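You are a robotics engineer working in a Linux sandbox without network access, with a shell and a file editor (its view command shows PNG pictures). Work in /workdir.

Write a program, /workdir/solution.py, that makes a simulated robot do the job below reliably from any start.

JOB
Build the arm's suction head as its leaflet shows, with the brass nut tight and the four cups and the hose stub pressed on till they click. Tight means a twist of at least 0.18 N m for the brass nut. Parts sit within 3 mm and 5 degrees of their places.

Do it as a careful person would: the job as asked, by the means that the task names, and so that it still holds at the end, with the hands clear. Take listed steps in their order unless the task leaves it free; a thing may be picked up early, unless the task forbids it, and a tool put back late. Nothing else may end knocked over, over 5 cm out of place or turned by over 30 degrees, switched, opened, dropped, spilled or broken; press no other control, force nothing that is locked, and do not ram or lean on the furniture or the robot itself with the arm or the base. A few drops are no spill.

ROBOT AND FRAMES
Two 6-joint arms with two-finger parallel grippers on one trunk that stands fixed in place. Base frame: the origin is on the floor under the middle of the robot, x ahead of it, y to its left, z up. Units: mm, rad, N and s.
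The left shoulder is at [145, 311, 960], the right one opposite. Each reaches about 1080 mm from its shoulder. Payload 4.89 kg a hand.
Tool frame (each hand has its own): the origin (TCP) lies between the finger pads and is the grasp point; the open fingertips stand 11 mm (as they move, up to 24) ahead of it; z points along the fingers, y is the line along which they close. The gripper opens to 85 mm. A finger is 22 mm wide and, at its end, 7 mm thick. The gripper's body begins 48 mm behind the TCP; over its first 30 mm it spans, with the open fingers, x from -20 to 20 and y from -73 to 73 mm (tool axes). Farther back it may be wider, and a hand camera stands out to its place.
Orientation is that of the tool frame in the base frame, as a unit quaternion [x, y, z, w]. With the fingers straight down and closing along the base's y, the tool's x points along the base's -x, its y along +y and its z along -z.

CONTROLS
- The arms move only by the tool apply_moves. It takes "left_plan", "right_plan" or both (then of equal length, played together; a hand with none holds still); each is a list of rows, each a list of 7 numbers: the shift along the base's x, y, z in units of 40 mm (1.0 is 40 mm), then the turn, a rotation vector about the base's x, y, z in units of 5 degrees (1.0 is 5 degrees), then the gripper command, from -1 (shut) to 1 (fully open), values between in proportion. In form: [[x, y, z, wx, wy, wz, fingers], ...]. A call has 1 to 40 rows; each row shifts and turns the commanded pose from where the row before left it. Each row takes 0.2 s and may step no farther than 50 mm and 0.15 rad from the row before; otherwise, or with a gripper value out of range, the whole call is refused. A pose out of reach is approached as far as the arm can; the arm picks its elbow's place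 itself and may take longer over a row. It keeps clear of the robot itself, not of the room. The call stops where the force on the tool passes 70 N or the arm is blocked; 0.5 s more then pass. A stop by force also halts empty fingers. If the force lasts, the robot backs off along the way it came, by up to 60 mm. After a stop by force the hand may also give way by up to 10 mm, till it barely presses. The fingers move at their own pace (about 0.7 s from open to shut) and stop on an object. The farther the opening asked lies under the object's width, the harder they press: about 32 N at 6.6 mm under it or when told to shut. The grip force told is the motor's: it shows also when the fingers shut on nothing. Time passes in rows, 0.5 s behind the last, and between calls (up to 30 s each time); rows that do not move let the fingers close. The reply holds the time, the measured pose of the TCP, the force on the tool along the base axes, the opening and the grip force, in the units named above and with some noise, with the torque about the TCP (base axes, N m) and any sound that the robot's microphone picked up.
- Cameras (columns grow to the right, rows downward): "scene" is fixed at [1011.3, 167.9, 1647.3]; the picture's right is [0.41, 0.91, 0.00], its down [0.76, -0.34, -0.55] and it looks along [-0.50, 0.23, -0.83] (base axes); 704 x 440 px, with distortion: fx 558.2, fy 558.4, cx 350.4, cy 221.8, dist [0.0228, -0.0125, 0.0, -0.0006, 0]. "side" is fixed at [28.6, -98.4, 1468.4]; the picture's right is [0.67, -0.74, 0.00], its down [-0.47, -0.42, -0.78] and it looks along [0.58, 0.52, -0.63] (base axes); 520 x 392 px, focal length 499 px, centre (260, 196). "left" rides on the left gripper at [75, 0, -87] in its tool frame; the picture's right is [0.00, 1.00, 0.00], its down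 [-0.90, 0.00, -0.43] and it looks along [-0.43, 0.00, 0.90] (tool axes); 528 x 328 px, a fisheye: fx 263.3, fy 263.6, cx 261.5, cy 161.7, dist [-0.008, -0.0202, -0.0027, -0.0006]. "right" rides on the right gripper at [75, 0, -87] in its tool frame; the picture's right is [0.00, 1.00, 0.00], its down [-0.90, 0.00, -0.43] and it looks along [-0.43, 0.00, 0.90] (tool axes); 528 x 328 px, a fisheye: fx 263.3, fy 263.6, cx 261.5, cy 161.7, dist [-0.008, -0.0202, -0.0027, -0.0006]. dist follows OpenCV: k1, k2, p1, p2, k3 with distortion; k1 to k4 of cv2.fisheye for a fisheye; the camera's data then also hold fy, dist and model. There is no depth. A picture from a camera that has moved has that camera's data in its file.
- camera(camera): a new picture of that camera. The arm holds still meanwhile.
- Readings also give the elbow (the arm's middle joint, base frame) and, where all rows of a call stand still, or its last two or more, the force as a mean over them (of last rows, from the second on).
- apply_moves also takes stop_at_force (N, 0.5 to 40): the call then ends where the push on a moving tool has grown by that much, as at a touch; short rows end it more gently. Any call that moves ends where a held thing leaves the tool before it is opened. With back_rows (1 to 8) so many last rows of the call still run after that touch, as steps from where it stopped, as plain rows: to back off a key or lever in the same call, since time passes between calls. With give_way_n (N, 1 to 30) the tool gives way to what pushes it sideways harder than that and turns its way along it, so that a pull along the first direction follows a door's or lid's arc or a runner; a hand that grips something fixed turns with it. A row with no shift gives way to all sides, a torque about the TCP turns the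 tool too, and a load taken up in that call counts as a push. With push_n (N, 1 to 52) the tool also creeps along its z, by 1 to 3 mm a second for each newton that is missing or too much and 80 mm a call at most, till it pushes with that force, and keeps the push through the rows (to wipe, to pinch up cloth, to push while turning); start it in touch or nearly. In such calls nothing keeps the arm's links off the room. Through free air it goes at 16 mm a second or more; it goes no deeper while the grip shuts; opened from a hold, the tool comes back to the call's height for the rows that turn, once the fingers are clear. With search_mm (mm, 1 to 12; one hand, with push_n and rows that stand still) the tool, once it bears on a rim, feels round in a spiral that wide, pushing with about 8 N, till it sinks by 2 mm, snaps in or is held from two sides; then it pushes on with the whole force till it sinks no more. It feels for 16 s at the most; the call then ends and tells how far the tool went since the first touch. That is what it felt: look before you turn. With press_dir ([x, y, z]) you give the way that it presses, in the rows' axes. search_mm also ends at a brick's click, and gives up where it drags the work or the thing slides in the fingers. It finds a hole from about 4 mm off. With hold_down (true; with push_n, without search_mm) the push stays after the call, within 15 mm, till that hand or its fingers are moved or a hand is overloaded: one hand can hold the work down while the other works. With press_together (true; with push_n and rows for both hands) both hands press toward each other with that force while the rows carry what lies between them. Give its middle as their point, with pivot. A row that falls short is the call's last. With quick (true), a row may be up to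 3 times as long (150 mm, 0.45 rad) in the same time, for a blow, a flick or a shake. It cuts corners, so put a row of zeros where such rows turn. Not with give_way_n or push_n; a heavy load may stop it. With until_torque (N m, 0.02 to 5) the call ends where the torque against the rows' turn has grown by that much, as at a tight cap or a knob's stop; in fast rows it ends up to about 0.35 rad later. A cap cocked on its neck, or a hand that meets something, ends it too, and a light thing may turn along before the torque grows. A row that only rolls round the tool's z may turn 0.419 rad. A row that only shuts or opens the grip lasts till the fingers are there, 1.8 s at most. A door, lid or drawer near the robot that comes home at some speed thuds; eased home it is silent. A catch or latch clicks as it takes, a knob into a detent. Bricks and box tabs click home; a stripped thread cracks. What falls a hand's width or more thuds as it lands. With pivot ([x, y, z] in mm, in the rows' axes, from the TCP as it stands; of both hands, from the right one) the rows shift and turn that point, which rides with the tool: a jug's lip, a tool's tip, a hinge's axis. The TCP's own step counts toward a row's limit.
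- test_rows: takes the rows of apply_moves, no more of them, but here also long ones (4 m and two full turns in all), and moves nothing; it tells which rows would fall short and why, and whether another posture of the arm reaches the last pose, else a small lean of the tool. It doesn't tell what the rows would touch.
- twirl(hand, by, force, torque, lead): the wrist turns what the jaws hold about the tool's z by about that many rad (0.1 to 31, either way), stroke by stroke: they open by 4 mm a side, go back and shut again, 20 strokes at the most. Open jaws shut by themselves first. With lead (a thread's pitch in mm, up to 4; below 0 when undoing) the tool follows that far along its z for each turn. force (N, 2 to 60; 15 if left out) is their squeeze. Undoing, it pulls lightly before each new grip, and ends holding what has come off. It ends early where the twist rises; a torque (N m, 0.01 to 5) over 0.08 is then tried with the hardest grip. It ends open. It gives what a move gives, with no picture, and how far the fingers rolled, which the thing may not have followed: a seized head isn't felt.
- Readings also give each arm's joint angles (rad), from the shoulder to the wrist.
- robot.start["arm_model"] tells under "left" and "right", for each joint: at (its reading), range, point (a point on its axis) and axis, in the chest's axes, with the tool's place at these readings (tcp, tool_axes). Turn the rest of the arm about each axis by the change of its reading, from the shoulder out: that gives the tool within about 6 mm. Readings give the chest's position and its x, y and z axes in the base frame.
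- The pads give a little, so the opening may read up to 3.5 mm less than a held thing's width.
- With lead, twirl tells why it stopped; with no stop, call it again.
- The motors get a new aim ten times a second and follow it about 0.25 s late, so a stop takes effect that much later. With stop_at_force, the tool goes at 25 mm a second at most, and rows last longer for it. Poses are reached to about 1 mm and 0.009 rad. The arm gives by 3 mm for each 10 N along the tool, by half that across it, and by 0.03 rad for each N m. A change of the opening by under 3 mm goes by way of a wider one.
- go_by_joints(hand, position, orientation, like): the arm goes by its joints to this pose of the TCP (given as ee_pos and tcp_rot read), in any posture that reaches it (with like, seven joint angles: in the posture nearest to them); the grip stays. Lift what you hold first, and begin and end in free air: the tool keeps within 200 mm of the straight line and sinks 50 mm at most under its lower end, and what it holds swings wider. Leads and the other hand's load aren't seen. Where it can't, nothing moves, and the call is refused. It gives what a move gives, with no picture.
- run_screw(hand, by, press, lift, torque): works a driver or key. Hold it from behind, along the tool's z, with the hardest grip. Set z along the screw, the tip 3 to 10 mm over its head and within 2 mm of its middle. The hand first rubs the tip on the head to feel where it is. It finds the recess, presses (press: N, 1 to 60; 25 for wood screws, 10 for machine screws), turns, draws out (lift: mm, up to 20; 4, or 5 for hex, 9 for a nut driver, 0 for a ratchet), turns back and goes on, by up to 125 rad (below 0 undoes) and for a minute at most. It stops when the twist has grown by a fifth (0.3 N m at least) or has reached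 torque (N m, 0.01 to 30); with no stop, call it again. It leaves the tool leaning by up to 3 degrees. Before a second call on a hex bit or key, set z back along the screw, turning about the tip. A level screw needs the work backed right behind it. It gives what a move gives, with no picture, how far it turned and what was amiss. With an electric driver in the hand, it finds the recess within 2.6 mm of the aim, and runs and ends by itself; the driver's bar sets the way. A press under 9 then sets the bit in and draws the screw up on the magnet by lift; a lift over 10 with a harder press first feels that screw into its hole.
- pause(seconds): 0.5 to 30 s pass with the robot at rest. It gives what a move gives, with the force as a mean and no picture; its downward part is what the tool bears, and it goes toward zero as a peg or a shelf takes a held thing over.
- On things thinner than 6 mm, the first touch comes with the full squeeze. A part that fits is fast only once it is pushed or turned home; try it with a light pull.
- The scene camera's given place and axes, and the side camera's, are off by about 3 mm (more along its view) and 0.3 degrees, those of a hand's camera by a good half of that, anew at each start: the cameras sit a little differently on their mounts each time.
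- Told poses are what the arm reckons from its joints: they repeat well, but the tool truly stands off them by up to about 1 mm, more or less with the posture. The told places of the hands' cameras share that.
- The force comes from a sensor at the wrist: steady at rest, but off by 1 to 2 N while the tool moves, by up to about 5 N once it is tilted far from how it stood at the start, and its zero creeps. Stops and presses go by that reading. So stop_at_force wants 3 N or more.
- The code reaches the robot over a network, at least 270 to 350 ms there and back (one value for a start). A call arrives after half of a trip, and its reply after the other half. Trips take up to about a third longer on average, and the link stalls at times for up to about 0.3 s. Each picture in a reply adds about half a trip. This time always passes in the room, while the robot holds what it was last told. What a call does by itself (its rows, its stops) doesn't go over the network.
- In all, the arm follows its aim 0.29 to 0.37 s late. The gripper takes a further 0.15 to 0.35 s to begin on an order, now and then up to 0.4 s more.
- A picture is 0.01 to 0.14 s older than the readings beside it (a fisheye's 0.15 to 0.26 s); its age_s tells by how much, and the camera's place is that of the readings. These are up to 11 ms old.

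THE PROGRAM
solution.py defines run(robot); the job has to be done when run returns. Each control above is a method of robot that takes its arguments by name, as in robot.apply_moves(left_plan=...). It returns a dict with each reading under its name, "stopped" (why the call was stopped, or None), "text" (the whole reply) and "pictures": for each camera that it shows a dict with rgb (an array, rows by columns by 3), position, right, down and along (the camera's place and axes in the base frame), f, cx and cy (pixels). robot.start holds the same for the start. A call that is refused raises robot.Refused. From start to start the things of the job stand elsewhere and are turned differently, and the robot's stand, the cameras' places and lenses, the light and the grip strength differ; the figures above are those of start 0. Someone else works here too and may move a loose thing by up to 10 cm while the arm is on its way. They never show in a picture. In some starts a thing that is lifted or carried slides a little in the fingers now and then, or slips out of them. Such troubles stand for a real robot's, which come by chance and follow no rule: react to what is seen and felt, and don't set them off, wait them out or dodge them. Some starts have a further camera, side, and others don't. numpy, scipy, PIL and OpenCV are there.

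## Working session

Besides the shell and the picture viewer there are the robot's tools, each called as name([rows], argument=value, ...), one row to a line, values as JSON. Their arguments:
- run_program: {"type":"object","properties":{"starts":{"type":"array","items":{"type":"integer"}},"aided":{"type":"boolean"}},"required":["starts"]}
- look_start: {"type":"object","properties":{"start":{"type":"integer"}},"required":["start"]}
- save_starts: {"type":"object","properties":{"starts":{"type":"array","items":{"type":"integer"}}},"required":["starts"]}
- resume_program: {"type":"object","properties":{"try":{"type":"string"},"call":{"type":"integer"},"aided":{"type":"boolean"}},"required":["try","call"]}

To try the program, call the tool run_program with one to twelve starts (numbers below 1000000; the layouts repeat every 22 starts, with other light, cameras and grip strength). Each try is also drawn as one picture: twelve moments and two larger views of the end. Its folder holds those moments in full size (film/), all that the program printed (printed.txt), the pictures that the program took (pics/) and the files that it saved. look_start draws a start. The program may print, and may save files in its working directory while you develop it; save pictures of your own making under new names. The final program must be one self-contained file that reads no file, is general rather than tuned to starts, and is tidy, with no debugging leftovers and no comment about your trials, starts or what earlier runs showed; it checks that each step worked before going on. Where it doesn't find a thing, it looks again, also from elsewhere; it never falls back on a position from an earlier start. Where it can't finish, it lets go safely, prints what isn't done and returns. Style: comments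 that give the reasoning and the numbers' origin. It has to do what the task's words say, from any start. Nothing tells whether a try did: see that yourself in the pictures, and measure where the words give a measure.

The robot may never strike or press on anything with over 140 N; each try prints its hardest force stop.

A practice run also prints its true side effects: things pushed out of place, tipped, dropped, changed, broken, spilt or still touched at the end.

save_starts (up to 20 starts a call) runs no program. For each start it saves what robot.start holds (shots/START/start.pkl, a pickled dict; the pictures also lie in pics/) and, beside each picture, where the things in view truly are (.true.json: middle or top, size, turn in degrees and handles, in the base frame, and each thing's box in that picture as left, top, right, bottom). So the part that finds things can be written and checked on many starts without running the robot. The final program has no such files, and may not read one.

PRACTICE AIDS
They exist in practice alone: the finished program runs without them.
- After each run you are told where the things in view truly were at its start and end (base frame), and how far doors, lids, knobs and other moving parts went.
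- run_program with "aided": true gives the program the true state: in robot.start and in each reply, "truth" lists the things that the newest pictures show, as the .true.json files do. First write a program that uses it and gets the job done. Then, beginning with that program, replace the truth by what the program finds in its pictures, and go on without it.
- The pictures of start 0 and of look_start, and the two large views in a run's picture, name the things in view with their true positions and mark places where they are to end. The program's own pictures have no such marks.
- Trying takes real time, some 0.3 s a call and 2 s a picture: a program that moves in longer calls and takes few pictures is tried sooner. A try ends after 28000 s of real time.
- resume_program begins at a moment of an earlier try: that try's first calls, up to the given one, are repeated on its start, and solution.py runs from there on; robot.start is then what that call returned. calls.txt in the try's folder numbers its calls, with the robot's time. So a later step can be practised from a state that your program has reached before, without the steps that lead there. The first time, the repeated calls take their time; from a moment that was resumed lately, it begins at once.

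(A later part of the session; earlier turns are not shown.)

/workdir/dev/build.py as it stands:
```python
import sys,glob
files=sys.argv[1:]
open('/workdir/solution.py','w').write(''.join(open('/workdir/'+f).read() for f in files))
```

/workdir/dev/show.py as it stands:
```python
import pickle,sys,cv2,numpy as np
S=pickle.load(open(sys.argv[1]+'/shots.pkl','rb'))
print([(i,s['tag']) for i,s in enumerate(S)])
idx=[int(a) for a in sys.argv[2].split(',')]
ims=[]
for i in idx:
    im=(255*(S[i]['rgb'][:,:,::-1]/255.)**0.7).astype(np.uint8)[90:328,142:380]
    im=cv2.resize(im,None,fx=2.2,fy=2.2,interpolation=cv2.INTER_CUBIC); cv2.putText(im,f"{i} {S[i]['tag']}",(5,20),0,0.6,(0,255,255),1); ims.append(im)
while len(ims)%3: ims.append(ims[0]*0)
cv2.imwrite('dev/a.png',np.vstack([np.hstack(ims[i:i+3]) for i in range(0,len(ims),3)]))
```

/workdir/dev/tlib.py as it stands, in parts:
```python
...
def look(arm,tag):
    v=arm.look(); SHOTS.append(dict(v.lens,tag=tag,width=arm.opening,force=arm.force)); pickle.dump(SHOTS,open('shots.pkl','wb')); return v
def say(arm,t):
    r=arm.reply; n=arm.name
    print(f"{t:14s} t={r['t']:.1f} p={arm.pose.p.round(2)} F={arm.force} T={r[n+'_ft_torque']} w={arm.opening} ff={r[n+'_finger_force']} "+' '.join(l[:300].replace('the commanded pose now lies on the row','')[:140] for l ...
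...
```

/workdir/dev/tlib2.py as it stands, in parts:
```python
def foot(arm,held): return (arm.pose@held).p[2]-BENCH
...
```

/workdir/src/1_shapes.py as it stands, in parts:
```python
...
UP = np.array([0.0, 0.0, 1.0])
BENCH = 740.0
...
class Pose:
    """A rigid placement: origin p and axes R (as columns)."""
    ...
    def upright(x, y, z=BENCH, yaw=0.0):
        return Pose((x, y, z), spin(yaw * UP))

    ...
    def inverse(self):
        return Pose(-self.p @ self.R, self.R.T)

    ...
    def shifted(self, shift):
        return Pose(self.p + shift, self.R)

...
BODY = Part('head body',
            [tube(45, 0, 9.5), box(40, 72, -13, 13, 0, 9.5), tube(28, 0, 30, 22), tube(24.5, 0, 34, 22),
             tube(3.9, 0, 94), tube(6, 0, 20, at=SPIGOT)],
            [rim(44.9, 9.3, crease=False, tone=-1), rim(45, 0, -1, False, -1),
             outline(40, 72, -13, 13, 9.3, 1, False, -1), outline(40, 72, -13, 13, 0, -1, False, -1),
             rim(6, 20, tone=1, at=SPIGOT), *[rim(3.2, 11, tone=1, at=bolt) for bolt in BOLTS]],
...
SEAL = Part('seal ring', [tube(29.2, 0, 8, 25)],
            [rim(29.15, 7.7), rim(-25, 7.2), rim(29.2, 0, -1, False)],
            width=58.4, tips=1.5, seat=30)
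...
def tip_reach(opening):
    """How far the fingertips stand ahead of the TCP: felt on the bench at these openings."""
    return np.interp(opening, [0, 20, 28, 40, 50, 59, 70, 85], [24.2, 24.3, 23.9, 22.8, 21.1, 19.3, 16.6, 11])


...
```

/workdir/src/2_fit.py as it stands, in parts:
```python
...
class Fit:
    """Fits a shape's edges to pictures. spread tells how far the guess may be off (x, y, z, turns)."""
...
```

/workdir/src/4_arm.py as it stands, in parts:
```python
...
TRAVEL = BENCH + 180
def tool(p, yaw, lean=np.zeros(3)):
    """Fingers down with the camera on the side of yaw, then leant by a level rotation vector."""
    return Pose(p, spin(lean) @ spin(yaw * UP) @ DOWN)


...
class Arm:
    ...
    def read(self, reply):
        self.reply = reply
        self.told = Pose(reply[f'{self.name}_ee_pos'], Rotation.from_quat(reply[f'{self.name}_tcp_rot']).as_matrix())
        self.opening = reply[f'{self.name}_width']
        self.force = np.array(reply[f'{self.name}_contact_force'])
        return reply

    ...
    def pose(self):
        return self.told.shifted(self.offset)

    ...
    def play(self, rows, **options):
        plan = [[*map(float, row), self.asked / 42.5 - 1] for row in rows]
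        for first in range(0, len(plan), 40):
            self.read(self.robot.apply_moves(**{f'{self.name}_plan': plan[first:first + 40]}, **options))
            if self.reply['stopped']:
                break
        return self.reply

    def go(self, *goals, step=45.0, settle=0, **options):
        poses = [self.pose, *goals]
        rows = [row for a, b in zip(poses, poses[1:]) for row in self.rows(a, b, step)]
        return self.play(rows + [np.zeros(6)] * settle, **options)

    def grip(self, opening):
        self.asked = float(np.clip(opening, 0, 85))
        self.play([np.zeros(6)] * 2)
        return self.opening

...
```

```bash
cd /workdir; cat $(ls -d runs/* | tail -1)/printed.txt
```

```text
grip 54        t=112.6 p=[415.25 452.8  761.37] F=[-0.3 -0.4  1.5] T=[-0.02, -0.02, -0.01] w=54.0 ff=0.8 
grip 51        t=115.6 p=[415.12 452.88 761.44] F=[0.1 0.  1.8] T=[0.07, 0.0, 0.0] w=51.1 ff=0.8 
[415.29 451.43 740.  ] yaw 0.0 tilt 0.0 share 0.42/142 err [0.12 0.16 0.  ]
over           t=122.4 p=[525.82 447.72 801.93] F=[ 0.5 -0.3  0.6] T=[0.05, 0.07, -0.01] w=55.2 ff=0.1 
held [526.26 445.08 780.3 ] yaw 0.0 tilt 0.3 share 0.20/143 err [0.16 0.16 0.1 ] [-0.88 -2.79 21.43]
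held6 [527.21 445.05 780.2 ] yaw 0.1 tilt 4.7 share 0.28/142 err [0.49 0.21 0.72] [-1.82 -2.82 21.53]
body [525.13 447.43 740.  ] yaw 92.4 tilt 0.0 share 0.57/116 err [0.13 0.15 0.  ]
corr [-1.12737906  2.34765041  0.        ]
corr used [-1.01112472  2.0205808   0.        ]
looked         t=122.4 p=[525.48 447.8  801.74] F=[ 0.5 -0.3  0.6] T=[0.05, 0.07, -0.01] w=55.2 ff=0.1 
corr           t=124.1 p=[524.28 450.1  798.74] F=[ 0.1 -0.1  0.6] T=[0.02, -0.01, 0.02] w=55.2 ff=0.0 
slide          t=125.8 p=[524.28 449.5  790.74] F=[0.1 0.8 1.9] T=[-0.05, 0.02, -0.01] w=55.2 ff=0.1 stopped in row 2 (left hand): the force on the tool changed by as much as was asked; 's line, as far along as the tool got
  foot at 29.309218760255362
push           t=127.4 p=[524.38 449.1  789.94] F=[-0.6 -0.9  7.3] T=[-0.19, 0.08, -0.03] w=55.6 ff=2.1 
  foot at 28.5153192916855
open           t=130.2 p=[524.64 449.08 790.6 ] F=[-0.1 -0.4  0. ] T=[-0.03, 0.02, 0.01] w=66.8 ff=0.2 
up             t=132.0 p=[524.74 449.78 877.7 ] F=[ 0.3 -0.4  0.2] T=[0.04, 0.05, -0.01] w=67.2 ff=0.1 
[525.35 447.69 740.  ] yaw 92.1 tilt 0.0 share 0.64/142 err [0.17 0.15 0.  ]
[526.72 448.65 770.06] yaw 92.2 tilt 0.1 share 0.37/161 err [0.38 0.22 0.99]
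pleated filter [793.11 463.44 740.  ] yaw 0.0 tilt 0.0 share 0.84/111 err [0.1  0.11 0.  ]
down           t=138.4 p=[792.69 464.18 770.47] F=[0.2 0.2 0.6] T=[-0.04, 0.0, 0.01] w=55.9 ff=0.0 
grip           t=140.9 p=[792.79 464.28 770.77] F=[0.  0.  0.8] T=[-0.01, -0.02, 0.02] w=38.9 ff=31.8 
[793.22 464.51 740.  ] yaw 0.1 tilt 0.0 share 0.73/108 err [0.1  0.12 0.  ]
held [-0.45  0.04 30.98]
lift           t=143.2 p=[793.18 463.69 919.78] F=[-0.3  0.3 -0.3] T=[-0.06, -0.04, 0.01] w=38.9 ff=32.6 
over           t=146.3 p=[524.88 447.39 871.08] F=[0.3 0.3 0.2] T=[-0.05, 0.04, -0.02] w=38.9 ff=31.5 
held [525.25 446.87 840.34] yaw 1.0 tilt 0.7 share 0.53/107 err [0.15 0.12 0.1 ] [-0.39 -0.08 30.96]
held6 [526.65 447.23 839.67] yaw 0.5 tilt 2.8 share 0.75/108 err [0.46 0.29 0.42] [-1.78  0.28 31.63]
body [525.45 447.58 740.  ] yaw 92.3 tilt 0.0 share 0.68/130 err [0.18 0.14 0.  ]
corr [0.19714917 0.70610008 0.        ]
corr used [-0.00481255  0.22562462  0.        ]
looked         t=146.3 p=[524.75 447.09 871.3 ] F=[0.3 0.3 0.2] T=[-0.05, 0.04, -0.02] w=38.9 ff=31.5 
corr           t=148.1 p=[524.65 447.09 868.4 ] F=[0.3 0.1 0.5] T=[-0.02, 0.03, 0.01] w=38.9 ff=31.8 
slide          t=151.8 p=[525.55 447.29 808.6 ] F=[ 0.4 -0.1  1.3] T=[-0.02, 0.05, -0.01] w=38.9 ff=31.9 stopped in row 8 (left hand): the force on the tool changed by as much as was asked; 's line, as far along as the tool got
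  foot at 37.62414257284638
open           t=154.2 p=[525.42 447.69 808.48] F=[ 0.  -0.1  0.4] T=[-0.01, 0.01, -0.01] w=48.0 ff=0.2 
up             t=156.0 p=[524.82 447.69 879.88] F=[ 0.3 -0.1  0. ] T=[-0.01, 0.03, -0.01] w=48.0 ff=0.1 
[525.14 447.76 740.  ] yaw 92.3 tilt 0.0 share 0.64/143 err [0.19 0.14 0.  ]
[525.21 447.67 778.55] yaw 92.2 tilt 0.1 share 0.56/108 err [0.53 0.26 0.88]
filter cover [686.59 586.48 740.  ] yaw 0.0 tilt 0.0 share 0.84/107 err [0.1 0.1 0. ]
down           t=162.3 p=[686.44 586.38 767.74] F=[ 0.4 -0.4  0.3] T=[0.05, 0.04, 0.01] w=72.0 ff=0.1 
grip           t=164.8 p=[686.44 586.38 767.84] F=[ 0.1 -0.1  0.6] T=[0.01, 0.0, 0.0] w=55.6 ff=31.8 
[686.85 586.5  740.  ] yaw 0.1 tilt 0.0 share 0.72/109 err [0.11 0.11 0.  ]
held [-0.76  0.14 28.1 ]
lift           t=167.1 p=[685.7  586.53 920.  ] F=[ 0.1  0.3 -0.8] T=[-0.04, 0.01, -0.03] w=55.6 ff=31.7 
over           t=169.9 p=[525.7  446.83 868.2 ] F=[0.4 0.1 0.3] T=[-0.01, 0.05, -0.02] w=55.6 ff=31.5 
held [526.76 447.21 839.99] yaw 0.0 tilt 0.1 share 0.65/109 err [0.13 0.11 0.09] [-0.74  0.14 28.1 ]
held6 [526.11 447.21 840.46] yaw 0.1 tilt 0.9 share 0.77/109 err [0.27 0.2  0.27] [-0.09  0.14 27.62]
body [525.39 447.75 740.  ] yaw 92.5 tilt 0.0 share 0.70/105 err [0.2  0.16 0.  ]
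corr [-1.36526669  0.54018983  0.        ]
corr used [-0.50874925 -0.11212981  0.        ]
looked         t=169.9 p=[526.06 447.06 868.08] F=[0.4 0.1 0.3] T=[-0.01, 0.05, -0.02] w=55.6 ff=31.5 
corr           t=171.7 p=[526.26 446.96 864.78] F=[0.4 0.1 0.1] T=[-0.01, 0.05, -0.01] w=55.6 ff=31.4 
slide          t=175.5 p=[525.86 447.26 804.48] F=[ 0.3 -0.1  1. ] T=[0.02, 0.04, 0.01] w=55.6 ff=31.9 stopped in row 8 (left hand): the force on the tool changed by as much as was asked; 's line, as far along as the tool got
  foot at 36.38465819034627
open           t=177.8 p=[525.68 447.19 804.39] F=[0.4 0.3 0.8] T=[-0.04, 0.06, 0.0] w=64.8 ff=0.0 
up             t=179.6 p=[525.48 446.99 880.49] F=[0.3 0.2 0.2] T=[-0.05, 0.05, -0.01] w=64.8 ff=0.1 
[525.74 447.18 740.  ] yaw 92.1 tilt 0.0 share 0.43/144 err [0.24 0.18 0.  ]
[525.91 446.99 777.34] yaw 92.2 tilt 0.2 share 0.90/105 err [0.29 0.23 0.53]
nozzle cross [317.39 596.2  740.  ] yaw -94.8 tilt 0.0 share 0.89/180 err [0.08 0.08 0.  ]
down           t=186.1 p=[317.08 596.56 774.12] F=[0.1 0.4 0.7] T=[-0.09, 0.02, 0.01] w=39.6 ff=0.0 
grip           t=188.1 p=[317.08 596.46 774.32] F=[0.  0.  0.2] T=[0.0, 0.02, 0.0] w=23.2 ff=31.5 
[316.9  596.67 740.  ] yaw -94.8 tilt 0.0 share 0.76/136 err [0.1  0.11 0.  ]
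held [ 0.27  0.16 34.32]
lift           t=190.4 p=[317.7  596.59 919.41] F=[-0.1 -0.2 -0.7] T=[0.02, 0.0, -0.01] w=23.2 ff=32.2 
over           t=194.4 p=[525.7  447.09 875.01] F=[ 0.5  0.4 -0.1] T=[-0.07, 0.07, 0.01] w=23.2 ff=32.1 
held [524.85 448.23 841.07] yaw -177.5 tilt 0.5 share 0.60/138 err [0.14 0.12 0.1 ] [ 1.56  0.31 34.33]
held6 [525.28 446.93 839.05] yaw -177.6 tilt 1.5 share 0.80/136 err [0.32 0.23 0.38] [ 0.36 -0.36 36.35]
body [525.5  447.16 740.  ] yaw 91.4 tilt 0.0 share 0.55/75 err [0.39 0.23 0.  ]
corr [ 0.65361123 -1.07149209  0.        ]
corr used [ 0.40352888 -1.13351442  0.        ]
looked         t=194.4 p=[525.68 446.98 875.4 ] F=[ 0.5  0.4 -0.1] T=[-0.07, 0.07, 0.01] w=23.2 ff=32.1 
corr           t=196.2 p=[526.28 445.58 872.1 ] F=[ 0.4 -0.1 -0.2] T=[0.01, 0.06, 0.0] w=23.2 ff=31.6 
slide          t=198.8 p=[526.28 446.48 841.8 ] F=[0.3 0.2 1.3] T=[-0.01, 0.0, 0.0] w=23.2 ff=31.6 stopped in row 5 (left hand): the force on the tool changed by as much as was asked; 's line, as far along as the tool got
  foot at 67.48368824968145
open           t=201.1 p=[526.26 446.39 841.48] F=[0.1 0.  0.5] T=[-0.01, 0.02, -0.01] w=31.6 ff=0.0 
up             t=202.7 p=[525.96 446.49 880.28] F=[0.1 0.  0.2] T=[-0.02, 0.01, -0.01] w=31.6 ff=0.1 
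[525.89 446.82 740.  ] yaw 93.0 tilt 0.0 share 0.37/144 err [0.28 0.22 0.  ]
[526.78 445.97 804.07] yaw 92.3 tilt 0.3 share 0.79/187 err [0.26 0.25 0.63]
light ring [631.51 351.9  740.  ] yaw 0.1 tilt 0.0 share 0.81/143 err [0.09 0.09 0.  ]
down           t=209.0 p=[632.06 351.46 762.59] F=[0.4 0.3 0.9] T=[-0.03, 0.04, 0.01] w=66.5 ff=0.1 
grip           t=211.5 p=[631.96 351.36 762.69] F=[0.2 0.1 0.6] T=[-0.01, 0.03, 0.0] w=49.6 ff=31.9 
[631.47 351.27 740.  ] yaw 0.1 tilt 0.0 share 0.72/143 err [0.09 0.09 0.  ]
held [ 0.35  0.16 22.61]
lift           t=213.8 p=[631.38 351.2  920.21] F=[-0.1  0.1  0. ] T=[-0.02, -0.01, -0.01] w=49.6 ff=31.2 
over           t=216.8 p=[525.58 447.9  855.01] F=[ 0.3 -0.1  0.5] T=[0.04, 0.03, -0.01] w=49.6 ff=32.1 
held [525.66 447.49 832.22] yaw 47.8 tilt 0.3 share 0.70/143 err [0.1  0.11 0.1 ] [ 0.37  0.13 22.57]
held6 [525.21 446.93 833.14] yaw 47.4 tilt 0.2 share 0.85/143 err [0.24 0.26 0.4 ] [ 1.09  0.07 21.65]
body [526.55 446.82 740.  ] yaw 91.6 tilt 0.0 share 0.43/86 err [0.22 0.3  0.  ]
corr [ 0.89604093 -0.6711852   0.        ]
corr used [-0.40875824 -0.3947367   0.        ]
looked         t=216.8 p=[525.94 447.74 854.79] F=[ 0.3 -0.1  0.5] T=[0.04, 0.03, -0.01] w=49.6 ff=32.1 
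corr           t=218.6 p=[525.54 446.64 851.59] F=[-0.2  0.1  0.6] T=[0.0, -0.05, -0.01] w=49.6 ff=31.7 
slide          t=220.5 p=[525.84 446.74 834.89] F=[ 0.2 -0.2  1.6] T=[0.02, 0.05, 0.0] w=49.6 ff=31.5 stopped in row 3 (left hand): the force on the tool changed by as much as was asked; 's line, as far along as the tool got
  foot at 72.27871452629267
open           t=223.1 p=[525.82 447.04 834.88] F=[0.1 0.  0.6] T=[-0.02, 0.02, 0.0] w=58.3 ff=0.0 
up             t=224.9 p=[525.42 446.44 880.28] F=[ 0.1 -0.1  0.2] T=[0.02, 0.0, -0.01] w=58.3 ff=0.1 
[526.18 446.8  740.  ] yaw 91.6 tilt 0.0 share 0.32/137 err [0.24 0.29 0.  ]
[524.99 445.9  813.22] yaw 92.2 tilt 0.1 share 0.84/141 err [0.22 0.23 0.51]
brass nut [789.38 375.03 740.  ] yaw 0.0 tilt 0.0 share 0.86/91 err [0.11 0.11 0.  ]
down           t=231.5 p=[789.51 374.67 766.77] F=[-0.1  0.2  0.6] T=[-0.04, 0.0, -0.01] w=44.4 ff=0.1 
grip           t=233.3 p=[789.61 374.57 766.97] F=[0.  0.4 0.2] T=[-0.06, 0.01, -0.01] w=28.3 ff=31.3 
[789.33 374.81 740.  ] yaw 0.0 tilt 0.0 share 0.92/92 err [0.1  0.09 0.  ]
held [ 0.08  0.18 26.48]
lift           t=235.7 p=[789.32 375.19 919.38] F=[-0.2 -0.1 -0.6] T=[0.01, -0.05, -0.01] w=28.3 ff=31.8 
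over           t=238.9 p=[525.32 447.19 867.08] F=[ 0.5 -0.1  0. ] T=[0.02, 0.07, 0.0] w=28.3 ff=31.7 
held [525.18 446.84 840.97] yaw 0.0 tilt 0.3 share 0.93/92 err [0.12 0.09 0.1 ] [ 0.08  0.17 26.47]
held6 [525.06 446.77 841.25] yaw 0.0 tilt 0.8 share 0.96/91 err [0.44 0.22 0.51] [ 0.2   0.11 26.19]
body [525.88 446.62 740.  ] yaw 93.0 tilt 0.0 share 0.51/138 err [0.19 0.17 0.  ]
corr [ 0.7063139  -0.21944363  0.        ]
corr           t=240.7 p=[526.45 445.94 864.04] F=[-0.1  0.6  0. ] T=[-0.09, -0.02, 0.01] w=28.3 ff=31.8 
slide          t=242.2 p=[526.15 446.14 859.24] F=[ 0.5 -0.2  1.5] T=[0.03, -0.01, 0.01] w=28.3 ff=31.1 stopped in row 3 (left hand): the force on the tool changed by as much as was asked; 's line, as far along as the tool got
  foot at 92.7614524024466
push           t=243.9 p=[526.15 446.04 859.14] F=[-1.1 -0.5  5.8] T=[0.08, -0.01, 0.01] w=28.3 ff=31.5 
  foot at 92.66207112310678
```

```bash
cd /workdir; python dev/show.py runs/011_start0 0,1,2,3,4,5
```

```text
[(0, 'x'), (1, 'seal 54'), (2, 'seal 51'), (3, 'over seal ring'), (4, 'in seal ring'), (5, 'done seal ring'), (6, 'hover pleated filter'), (7, 'grip pleated filter'), (8, 'over pleated filter'), (9, 'in pleated filter'), (10, 'done pleated filter'), (11, 'hover filter cover'), (12, 'grip filter cover'), (13, 'over filter cover'), (14, 'in filter cover'), (15, 'done filter cover'), (16, 'hover nozzle cross'), (17, 'grip nozzle cross'), (18, 'over nozzle cross'), (19, 'in nozzle cross'), (20, 'done nozzle cross'), (21, 'hover light ring'), (22, 'grip light ring'), (23, 'over light ring'), (24, 'in light ring'), (25, 'done light ring'), (26, 'hover brass nut'), (27, 'grip brass nut'), (28, 'over brass nut'), (29, 'nut on')]
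```

View /workdir/dev/a.png

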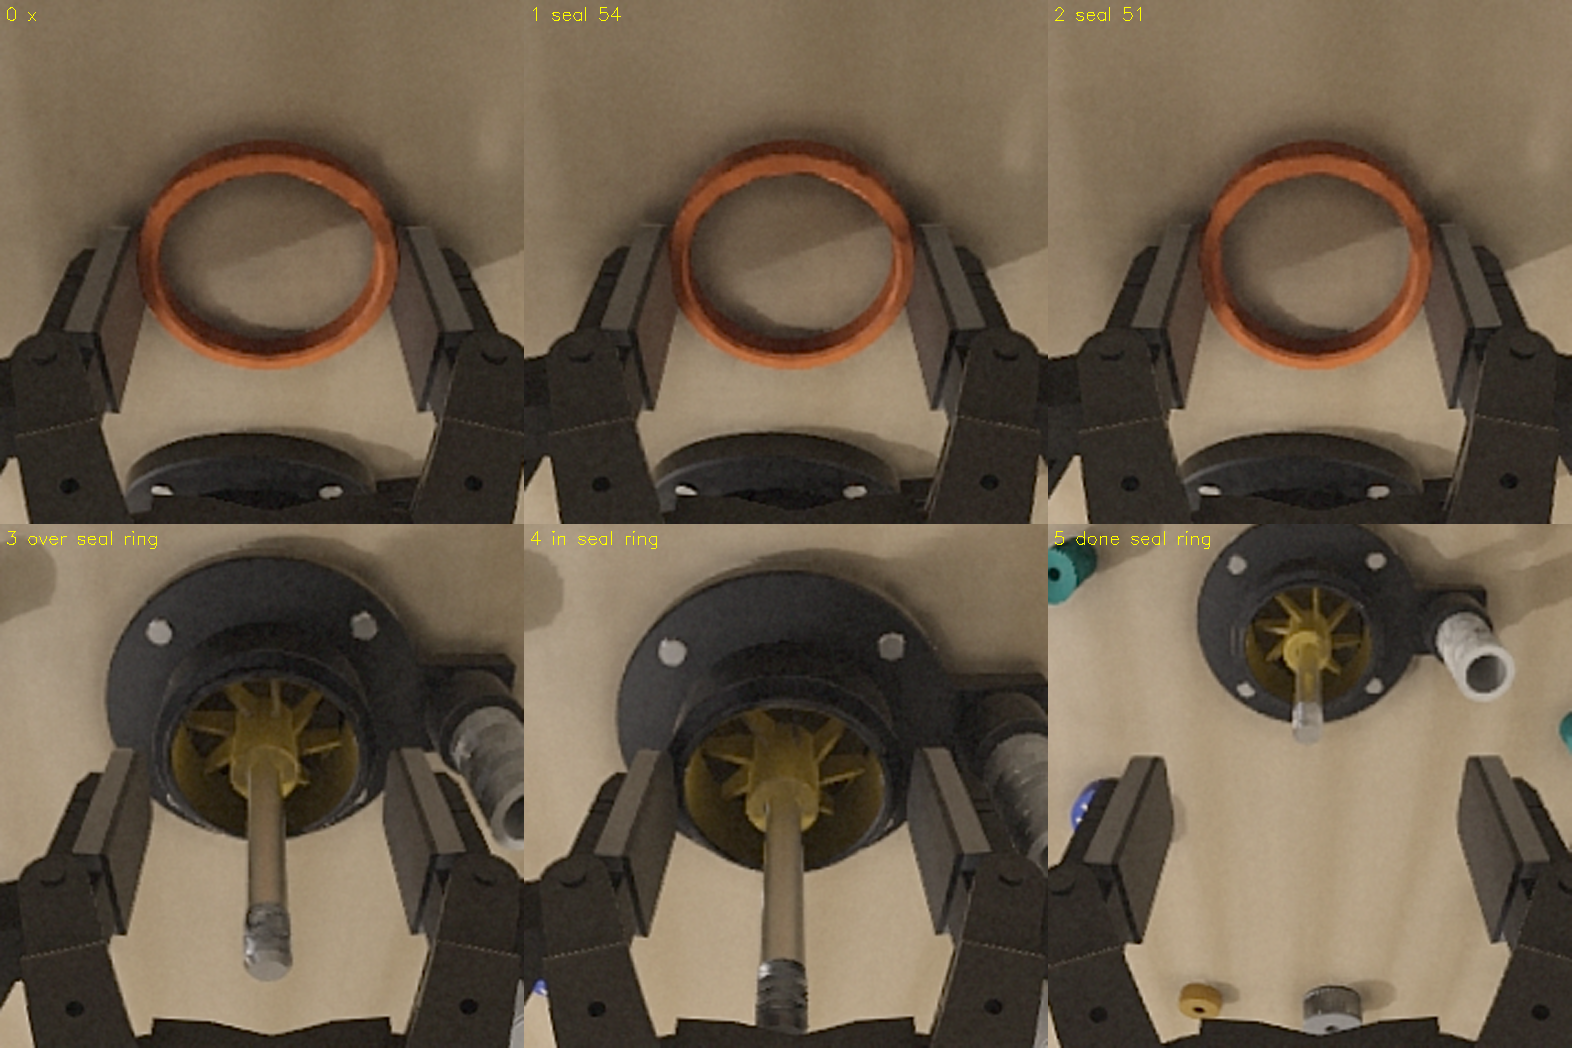

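```bash
cd /workdir; tail -3 runs/011_start0/calls.txt; cat > dev/test4.py <<'E'
def allow(arm): return [v for k,v in arm.reply.items() if 'allow' in k]
def run(robot):
    arm=Arm(robot,'left'); arm.asked=57; arm.mount=np.array([-0.9956,-2.2265,-1.6042,-.0018,.0017,-.003])
    body=Pose.upright(525.25,447.1,yaw=np.radians(92.2))
    if robot.start['t']<200:
        v=look(arm,'x'); held=v.tool.inverse()@Pose.upright(414.93,452.69)
        arm.grip(50); say(arm,'grip 50')
        arm.go(Pose((*arm.pose.p[:2],TRAVEL),arm.pose.R),settle=2); look(arm,'lifted')
        yaw=body.yaw
        arm.go(tool((*body.p[:2],TRAVEL),yaw),tool((*body.p[:2],BENCH+40+held.p[2]),yaw),settle=2); say(arm,'over'); v=look(arm,'over')
        b=Fit([v],BODY,body); print(b)
        arm.go(tool((*b.pose.p[:2],BENCH+28+held.p[2]),yaw),step=4,stop_at_force=4); say(arm,'down'); print(foot(arm,held)); look(arm,'down')
        for w in (54,58,64):
            arm.grip(w); say(arm,f'w {w}'); v=look(arm,f'w {w}')
        arm.go(arm.pose.shifted(30*UP),settle=2); v=look(arm,'up'); print(Fit([v],SEAL,body@Pose((0,0,30)),spread=np.array([2,2,3,.1,.1,.01])))
    else:
        arm.asked=0; print(allow(arm))
        for i in range(3):
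            arm.play([[0,0,0,0,0,-4]]*3,push_n=6,until_torque=0.15); say(arm,'turn'); print(allow(arm))
        look(arm,'turned')
        for i in range(2):
            arm.read(robot.twirl(hand='left',by=6.3,force=15,torque=0.05,lead=1.25)); say(arm,'twirl'); print(allow(arm)); print(arm.reply['text'])
        look(arm,'twirled')
E
python dev/build.py src/1_shapes.py src/2_fit.py src/4_arm.py dev/tlib.py dev/tlib2.py dev/test4.py
```

```text
147 242.2 s apply_moves
148 243.9 s apply_moves
149 244.2 s camera
```

resume_program(try="010_start0", call=65, aided=true)

```text
start 0: the program ran to its end; ended at 131 s after 16 calls; force stops 0; side effects: none; picture: runs/012_start0/film.png
truly, at the start (base frame, mm): head body middle [522.0, 460.0, 787.0], turned 92.0 degrees; impeller middle [703.0, 461.0, 754.0], turned 33.0 degrees; pleated filter middle [791.0, 464.0, 752.0], turned -141.0 degrees; seal ring middle [413.0, 452.0, 744.0], turned 1.0 degrees; filter cover middle [685.0, 586.0, 754.0], turned 51.0 degrees; nozzle cross middle [316.0, 596.0, 750.0], turned -95.0 degrees; light ring middle [629.0, 352.0, 745.0], turned 165.0 degrees; brass nut middle [787.0, 375.0, 747.0], turned 80.0 degrees; suction cup middle [495.0, 351.0, 754.0], turned 9.0 degrees; suction cup middle [324.0, 381.0, 754.0], turned -80.0 degrees; suction cup middle [758.0, 593.0, 754.0], turned -58.0 degrees; suction cup middle [576.0, 577.0, 754.0], turned -73.0 degrees; hose stub middle [796.0, 663.0, 764.0], turned -29.0 degrees
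truly, at the end (base frame, mm): head body middle [523.0, 461.0, 787.0], turned 92.0 degrees; impeller middle [524.0, 447.0, 764.0], turned 21.0 degrees; pleated filter middle [791.0, 464.0, 752.0], turned -141.0 degrees; seal ring middle [414.0, 453.0, 744.0], turned 1.0 degrees; filter cover middle [685.0, 586.0, 754.0], turned 51.0 degrees; nozzle cross middle [316.0, 596.0, 750.0], turned -95.0 degrees; light ring middle [629.0, 352.0, 745.0], turned 165.0 degrees; brass nut middle [787.0, 375.0, 747.0], turned 80.0 degrees; suction cup middle [495.0, 351.0, 754.0], turned 9.0 degrees; suction cup middle [324.0, 381.0, 754.0], turned -80.0 degrees; suction cup middle [758.0, 593.0, 754.0], turned -58.0 degrees; suction cup middle [576.0, 577.0, 754.0], turned -73.0 degrees; hose stub middle [522.0, 505.0, 774.0], turned -117.0 degrees; yellow heat sink middle [862.0, 448.0, 748.0], turned 0.0 degrees; red heat sink middle [862.0, 520.0, 748.0], turned 0.0 degrees; purple heat sink middle [862.0, 592.0, 748.0], turned 0.0 degrees
grip 50        t=112.4 p=[415.05 452.9  761.87] F=[-0.7 -0.7  2.4] T=[0.0, -0.05, -0.01] w=49.2 ff=0.6 
over           t=119.4 p=[525.99 447.56 801.32] F=[0.3 0.2 0.8] T=[-0.04, 0.04, 0.01] w=49.9 ff=0.1 
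[525.34 447.36 740.  ] yaw 92.6 tilt 0.0 share 0.50/113 err [0.15 0.18 0.  ]
down           t=121.9 p=[525.21 447.48 791.63] F=[ 0.  -0.2  1. ] T=[0.01, -0.02, -0.01] w=49.9 ff=0.2 stopped in row 4 (left hand): the force on the tool changed by as much as was asked; 's line, as far along as the tool got
30.459266904178776
w 54           t=124.0 p=[525.63 447.54 791.7 ] F=[-0.1 -0.2  0.2] T=[0.0, -0.01, 0.0] w=54.0 ff=0.1 
w 58           t=126.2 p=[525.75 447.54 791.7 ] F=[ 0.1 -0.3  0.3] T=[0.02, 0.01, 0.0] w=58.0 ff=0.1 
w 64           t=128.5 p=[525.65 447.54 791.7 ] F=[0.  0.2 0.4] T=[-0.04, 0.0, 0.0] w=64.0 ff=0.0 
[523.   447.37 768.5 ] yaw 92.2 tilt 3.7 share 0.37/163 err [0.18 0.62 0.92]
```

resume_program(try="011_start0", call=149, aided=true)

```text
start 0: the program ran to its end; ended at 254 s after 7 calls; force stops 0; side effects: none; picture: runs/013_start0/film.png
truly, at the start (base frame, mm): head body middle [522.0, 460.0, 787.0], turned 92.0 degrees; impeller middle [703.0, 461.0, 754.0], turned 33.0 degrees; pleated filter middle [791.0, 464.0, 752.0], turned -141.0 degrees; seal ring middle [413.0, 452.0, 744.0], turned 1.0 degrees; filter cover middle [685.0, 586.0, 754.0], turned 51.0 degrees; nozzle cross middle [316.0, 596.0, 750.0], turned -95.0 degrees; light ring middle [629.0, 352.0, 745.0], turned 165.0 degrees; brass nut middle [787.0, 375.0, 747.0], turned 80.0 degrees; suction cup middle [495.0, 351.0, 754.0], turned 9.0 degrees; suction cup middle [324.0, 381.0, 754.0], turned -80.0 degrees; suction cup middle [758.0, 593.0, 754.0], turned -58.0 degrees; suction cup middle [576.0, 577.0, 754.0], turned -73.0 degrees; hose stub middle [796.0, 663.0, 764.0], turned -29.0 degrees
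truly, at the end (base frame, mm): head body middle [523.0, 462.0, 787.0], turned 92.0 degrees; impeller middle [524.0, 448.0, 764.0], turned 21.0 degrees; pleated filter middle [794.0, 505.0, 752.0], turned -130.0 degrees; seal ring middle [414.0, 453.0, 744.0], turned 1.0 degrees; filter cover middle [685.0, 586.0, 754.0], turned 51.0 degrees; nozzle cross middle [316.0, 596.0, 750.0], turned -95.0 degrees; light ring middle [629.0, 352.0, 745.0], turned 165.0 degrees; brass nut middle [787.0, 375.0, 747.0], turned 80.0 degrees; suction cup middle [495.0, 351.0, 754.0], turned 9.0 degrees; suction cup middle [324.0, 381.0, 754.0], turned -80.0 degrees; suction cup middle [758.0, 593.0, 754.0], turned -58.0 degrees; suction cup middle [576.0, 577.0, 754.0], turned -73.0 degrees; hose stub middle [522.0, 506.0, 774.0], turned -117.0 degrees; yellow heat sink middle [862.0, 448.0, 748.0], turned 0.0 degrees; red heat sink middle [862.0, 520.0, 748.0], turned 0.0 degrees; purple heat sink middle [862.0, 592.0, 748.0], turned 0.0 degrees
[]
turn           t=245.2 p=[525.7 447.2 882. ] F=[0.1 0.4 0.7] T=[-0.04, -0.01, 0.0] w=0.0 ff=25.6 
[[1.571, -4.363]]
turn           t=246.8 p=[524.8 447.7 876.2] F=[ 0.4 -0.1  0.6] T=[0.01, 0.03, -0.02] w=0.0 ff=25.7 
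[[0.524, -5.411]]
turn           t=248.2 p=[524.5 446.9 873.5] F=[-0.1  0.5  1.1] T=[-0.08, -0.01, 0.0] w=0.0 ff=25.8 
[[0.0, -6.109]]
twirl          t=251.2 p=[525.86 445.95 873.39] F=[-0.2  0.2  0.8] T=[-0.04, -0.04, -0.01] w=0.0 ff=25.2 fingers rolled: 0.0 strokes: 0 stopped: the jaws are shut, and hold nothing
[]
t: 251.2
left_ee_pos: [524.4, 446.8, 873.6]
left_tcp_rot: [0.976, 0.216, 0.0, 0.003]
left_contact_force: [-0.2, 0.2, 0.8]
left_mean force: [0.11, 0.14, 0.63]
left_ft_torque: [-0.04, -0.04, -0.01]
left_width: 0.0
left_finger_force: 25.2
left_joint angles: [-0.353, 0.134, 0.0, 2.18, 2.314, 1.566, -3.06]
left_elbow: [115.8, 432.9, 1381.2]
right_ee_pos: [560.3, 20.3, 1032.3]
right_tcp_rot: [0.0, 1.0, 0.0, 0.0]
right_contact_force: [0.1, -0.2, -1.0]
right_mean force: [-0.12, -0.24, -0.86]
right_ft_torque: [0.02, 0.01, 0.04]
right_width: 85.2
right_finger_force: 0.1
right_joint angles: [0.518, 0.407, 0.0, 1.36, 1.766, 1.571, 0.518]
right_elbow: [201.9, -331.0, 1350.2]
chest position: [0.0, 0.0, 959.8]
chest axes: [[1.0, 0.0, 0.0], [0.0, 1.0, 0.0], [0.0, 0.0, 1.0]]
fingers rolled: 0.0
strokes: 0
stopped: the jaws are shut, and hold nothing
twirl          t=253.7 p=[525.86 445.95 873.39] F=[0.7 0.1 1.1] T=[-0.01, 0.08, 0.0] w=0.0 ff=25.6 fingers rolled: 0.0 strokes: 0 stopped: the jaws are shut, and hold nothing
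[]
t: 253.7
left_ee_pos: [524.4, 446.8, 873.6]
left_tcp_rot: [0.976, 0.216, 0.0, 0.003]
left_contact_force: [0.7, 0.1, 1.1]
left_mean force: [0.3, 0.15, 0.71]
left_ft_torque: [-0.01, 0.08, 0.0]
left_width: 0.0
left_finger_force: 25.6
left_joint angles: [-0.353, 0.134, 0.0, 2.18, 2.314, 1.566, -3.06]
left_elbow: [115.8, 432.9, 1381.2]
right_ee_pos: [560.3, 20.3, 1032.3]
right_tcp_rot: [0.0, 1.0, 0.0, 0.0]
right_contact_force: [-0.2, -0.3, -0.6]
right_mean force: [-0.04, -0.22, -0.71]
right_ft_torque: [0.04, -0.04, 0.04]
right_width: 85.2
right_finger_force: 0.1
right_joint angles: [0.518, 0.407, 0.0, 1.36, 1.766, 1.571, 0.518]
right_elbow: [201.9, -331.0, 1350.2]
chest position: [0.0, 0.0, 959.8]
chest axes: [[1.0, 0.0, 0.0], [0.0, 1.0, 0.0], [0.0, 0.0, 1.0]]
fingers rolled: 0.0
strokes: 0
stopped: the jaws are shut, and hold nothing
```

```bash
cd /workdir; for d in $(ls -d runs/* | tail -2); do echo $d; cat $d/printed.txt; done
```

```text
runs/012_start0
grip 50        t=112.4 p=[415.05 452.9  761.87] F=[-0.7 -0.7  2.4] T=[0.0, -0.05, -0.01] w=49.2 ff=0.6 
over           t=119.4 p=[525.99 447.56 801.32] F=[0.3 0.2 0.8] T=[-0.04, 0.04, 0.01] w=49.9 ff=0.1 
[525.34 447.36 740.  ] yaw 92.6 tilt 0.0 share 0.50/113 err [0.15 0.18 0.  ]
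down           t=121.9 p=[525.21 447.48 791.63] F=[ 0.  -0.2  1. ] T=[0.01, -0.02, -0.01] w=49.9 ff=0.2 stopped in row 4 (left hand): the force on the tool changed by as much as was asked; 's line, as far along as the tool got
30.459266904178776
w 54           t=124.0 p=[525.63 447.54 791.7 ] F=[-0.1 -0.2  0.2] T=[0.0, -0.01, 0.0] w=54.0 ff=0.1 
w 58           t=126.2 p=[525.75 447.54 791.7 ] F=[ 0.1 -0.3  0.3] T=[0.02, 0.01, 0.0] w=58.0 ff=0.1 
w 64           t=128.5 p=[525.65 447.54 791.7 ] F=[0.  0.2 0.4] T=[-0.04, 0.0, 0.0] w=64.0 ff=0.0 
[523.   447.37 768.5 ] yaw 92.2 tilt 3.7 share 0.37/163 err [0.18 0.62 0.92]
runs/013_start0
[]
turn           t=245.2 p=[525.7 447.2 882. ] F=[0.1 0.4 0.7] T=[-0.04, -0.01, 0.0] w=0.0 ff=25.6 
[[1.571, -4.363]]
turn           t=246.8 p=[524.8 447.7 876.2] F=[ 0.4 -0.1  0.6] T=[0.01, 0.03, -0.02] w=0.0 ff=25.7 
[[0.524, -5.411]]
turn           t=248.2 p=[524.5 446.9 873.5] F=[-0.1  0.5  1.1] T=[-0.08, -0.01, 0.0] w=0.0 ff=25.8 
[[0.0, -6.109]]
twirl          t=251.2 p=[525.86 445.95 873.39] F=[-0.2  0.2  0.8] T=[-0.04, -0.04, -0.01] w=0.0 ff=25.2 fingers rolled: 0.0 strokes: 0 stopped: the jaws are shut, and hold nothing
[]
t: 251.2
left_ee_pos: [524.4, 446.8, 873.6]
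left_tcp_rot: [0.976, 0.216, 0.0, 0.003]
left_contact_force: [-0.2, 0.2, 0.8]
left_mean force: [0.11, 0.14, 0.63]
left_ft_torque: [-0.04, -0.04, -0.01]
left_width: 0.0
left_finger_force: 25.2
left_joint angles: [-0.353, 0.134, 0.0, 2.18, 2.314, 1.566, -3.06]
left_elbow: [115.8, 432.9, 1381.2]
right_ee_pos: [560.3, 20.3, 1032.3]
right_tcp_rot: [0.0, 1.0, 0.0, 0.0]
right_contact_force: [0.1, -0.2, -1.0]
right_mean force: [-0.12, -0.24, -0.86]
right_ft_torque: [0.02, 0.01, 0.04]
right_width: 85.2
right_finger_force: 0.1
right_joint angles: [0.518, 0.407, 0.0, 1.36, 1.766, 1.571, 0.518]
right_elbow: [201.9, -331.0, 1350.2]
chest position: [0.0, 0.0, 959.8]
chest axes: [[1.0, 0.0, 0.0], [0.0, 1.0, 0.0], [0.0, 0.0, 1.0]]
fingers rolled: 0.0
strokes: 0
stopped: the jaws are shut, and hold nothing
twirl          t=253.7 p=[525.86 445.95 873.39] F=[0.7 0.1 1.1] T=[-0.01, 0.08, 0.0] w=0.0 ff=25.6 fingers rolled: 0.0 strokes: 0 stopped: the jaws are shut, and hold nothing
[]
t: 253.7
left_ee_pos: [524.4, 446.8, 873.6]
left_tcp_rot: [0.976, 0.216, 0.0, 0.003]
left_contact_force: [0.7, 0.1, 1.1]
left_mean force: [0.3, 0.15, 0.71]
left_ft_torque: [-0.01, 0.08, 0.0]
left_width: 0.0
left_finger_force: 25.6
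left_joint angles: [-0.353, 0.134, 0.0, 2.18, 2.314, 1.566, -3.06]
left_elbow: [115.8, 432.9, 1381.2]
right_ee_pos: [560.3, 20.3, 1032.3]
right_tcp_rot: [0.0, 1.0, 0.0, 0.0]
right_contact_force: [-0.2, -0.3, -0.6]
right_mean force: [-0.04, -0.22, -0.71]
right_ft_torque: [0.04, -0.04, 0.04]
right_width: 85.2
right_finger_force: 0.1
right_joint angles: [0.518, 0.407, 0.0, 1.36, 1.766, 1.571, 0.518]
right_elbow: [201.9, -331.0, 1350.2]
chest position: [0.0, 0.0, 959.8]
chest axes: [[1.0, 0.0, 0.0], [0.0, 1.0, 0.0], [0.0, 0.0, 1.0]]
fingers rolled: 0.0
strokes: 0
stopped: the jaws are shut, and hold nothing
```

```bash
cd /workdir; cat > dev/test4.py <<'E'
def run(robot):
    arm=Arm(robot,'left'); arm.asked=57; arm.mount=np.array([-0.9956,-2.2265,-1.6042,-.0018,.0017,-.003])
    v=look(arm,'x'); p=np.array([414.93,452.69,0])
    def at(z,w,dy=0): return tool(p+[0,dy,BENCH+z+tip_reach(w)],np.pi)
    for w in (44,30,0):
        arm.go(at(1.5,w)); arm.grip(w); say(arm,f'grip {w}')
        arm.go(at(20,w),step=10,settle=2); say(arm,'lifted'); look(arm,f'lifted {w}')
        arm.go(at(2.5,w),step=10); arm.grip(72)
    arm.go(at(20,0),settle=2); v=look(arm,'free'); f=Fit([v],SEAL,Pose.upright(*p[:2]),reach=8); print(f); p[:2]=f.pose.p[:2]
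    arm.asked=18; arm.go(at(20,0,27),settle=2); arm.go(at(3,0,27),step=6,stop_at_force=5); say(arm,'down'); arm.grip(0); say(arm,'wall'); look(arm,'wall')
    arm.go(at(40,0,27),step=10,settle=2); say(arm,'lifted'); look(arm,'wall lifted')
E
python dev/build.py src/1_shapes.py src/2_fit.py src/4_arm.py dev/tlib.py dev/tlib2.py dev/test4.py
```

```text
(no output)
```

resume_program(try="010_start0", call=65)

```text
start 0: the program ran to its end; ended at 151 s after 27 calls; force stops 0; side effects: head seal is still touched; picture: runs/014_start0/film.png
truly, at the start (base frame, mm): head body middle [522.0, 460.0, 787.0], turned 92.0 degrees; impeller middle [703.0, 461.0, 754.0], turned 33.0 degrees; pleated filter middle [791.0, 464.0, 752.0], turned -141.0 degrees; seal ring middle [413.0, 452.0, 744.0], turned 1.0 degrees; filter cover middle [685.0, 586.0, 754.0], turned 51.0 degrees; nozzle cross middle [316.0, 596.0, 750.0], turned -95.0 degrees; light ring middle [629.0, 352.0, 745.0], turned 165.0 degrees; brass nut middle [787.0, 375.0, 747.0], turned 80.0 degrees; suction cup middle [495.0, 351.0, 754.0], turned 9.0 degrees; suction cup middle [324.0, 381.0, 754.0], turned -80.0 degrees; suction cup middle [758.0, 593.0, 754.0], turned -58.0 degrees; suction cup middle [576.0, 577.0, 754.0], turned -73.0 degrees; hose stub middle [796.0, 663.0, 764.0], turned -29.0 degrees
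truly, at the end (base frame, mm): head body middle [523.0, 461.0, 787.0], turned 92.0 degrees; impeller middle [524.0, 447.0, 764.0], turned 21.0 degrees; pleated filter middle [791.0, 464.0, 752.0], turned -141.0 degrees; seal ring middle [412.0, 454.0, 781.0], turned 6.0 degrees; filter cover middle [685.0, 586.0, 754.0], turned 51.0 degrees; nozzle cross middle [316.0, 596.0, 750.0], turned -95.0 degrees; light ring middle [629.0, 352.0, 745.0], turned 165.0 degrees; brass nut middle [787.0, 375.0, 747.0], turned 80.0 degrees; suction cup middle [495.0, 351.0, 754.0], turned 9.0 degrees; suction cup middle [324.0, 381.0, 754.0], turned -80.0 degrees; suction cup middle [758.0, 593.0, 754.0], turned -58.0 degrees; suction cup middle [576.0, 577.0, 754.0], turned -73.0 degrees; hose stub middle [522.0, 505.0, 774.0], turned -117.0 degrees; suction head leaflet middle [541.0, 841.0, 873.0], turned 0.0 degrees
grip 44        t=113.8 p=[415.15 452.9  763.47] F=[-0.6 -0.1  1.6] T=[0.05, -0.04, -0.01] w=42.8 ff=1.3 
lifted         t=115.6 p=[415.05 452.6  781.97] F=[ 0.4 -0.2  0. ] T=[0.05, 0.03, -0.01] w=44.4 ff=0.0 
grip 30        t=124.3 p=[415.32 453.38 764.  ] F=[0.4 0.8 9.8] T=[0.02, -0.02, -0.02] w=31.2 ff=6.5 
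lifted         t=126.1 p=[414.72 452.68 779.3 ] F=[ 0.1 -0.1 -0.5] T=[0.02, 0.02, -0.01] w=30.8 ff=4.7 
grip 0         t=133.4 p=[414.59 452.3  765.93] F=[0.8 0.3 0.4] T=[-0.04, 0.1, -0.01] w=27.1 ff=32.3 
lifted         t=135.2 p=[415.79 452.8  783.83] F=[ 0.7  0.1 -0.2] T=[-0.02, 0.1, -0.01] w=27.1 ff=31.4 
[413.91 452.53 740.  ] yaw 0.1 tilt 0.0 share 0.86/163 err [0.09 0.09 0.  ]
down           t=145.3 p=[414.4  479.31 767.74] F=[-0.1 -0.3  0.3] T=[0.04, -0.02, 0.0] w=17.6 ff=0.0 
wall           t=147.3 p=[414.3  479.21 767.74] F=[0.1 0.1 0.7] T=[-0.01, 0.01, 0.0] w=6.8 ff=31.2 
lifted         t=150.0 p=[413.62 478.99 804.26] F=[-0.2 -0.3  0.2] T=[0.05, -0.05, -0.01] w=6.8 ff=31.4
```

```bash
cd /workdir; d=$(ls -d runs/* | tail -1); python dev/show.py $d 1,2,3,4,5,6
```

```text
[(0, 'x'), (1, 'lifted 44'), (2, 'lifted 30'), (3, 'lifted 0'), (4, 'free'), (5, 'wall'), (6, 'wall lifted')]
```

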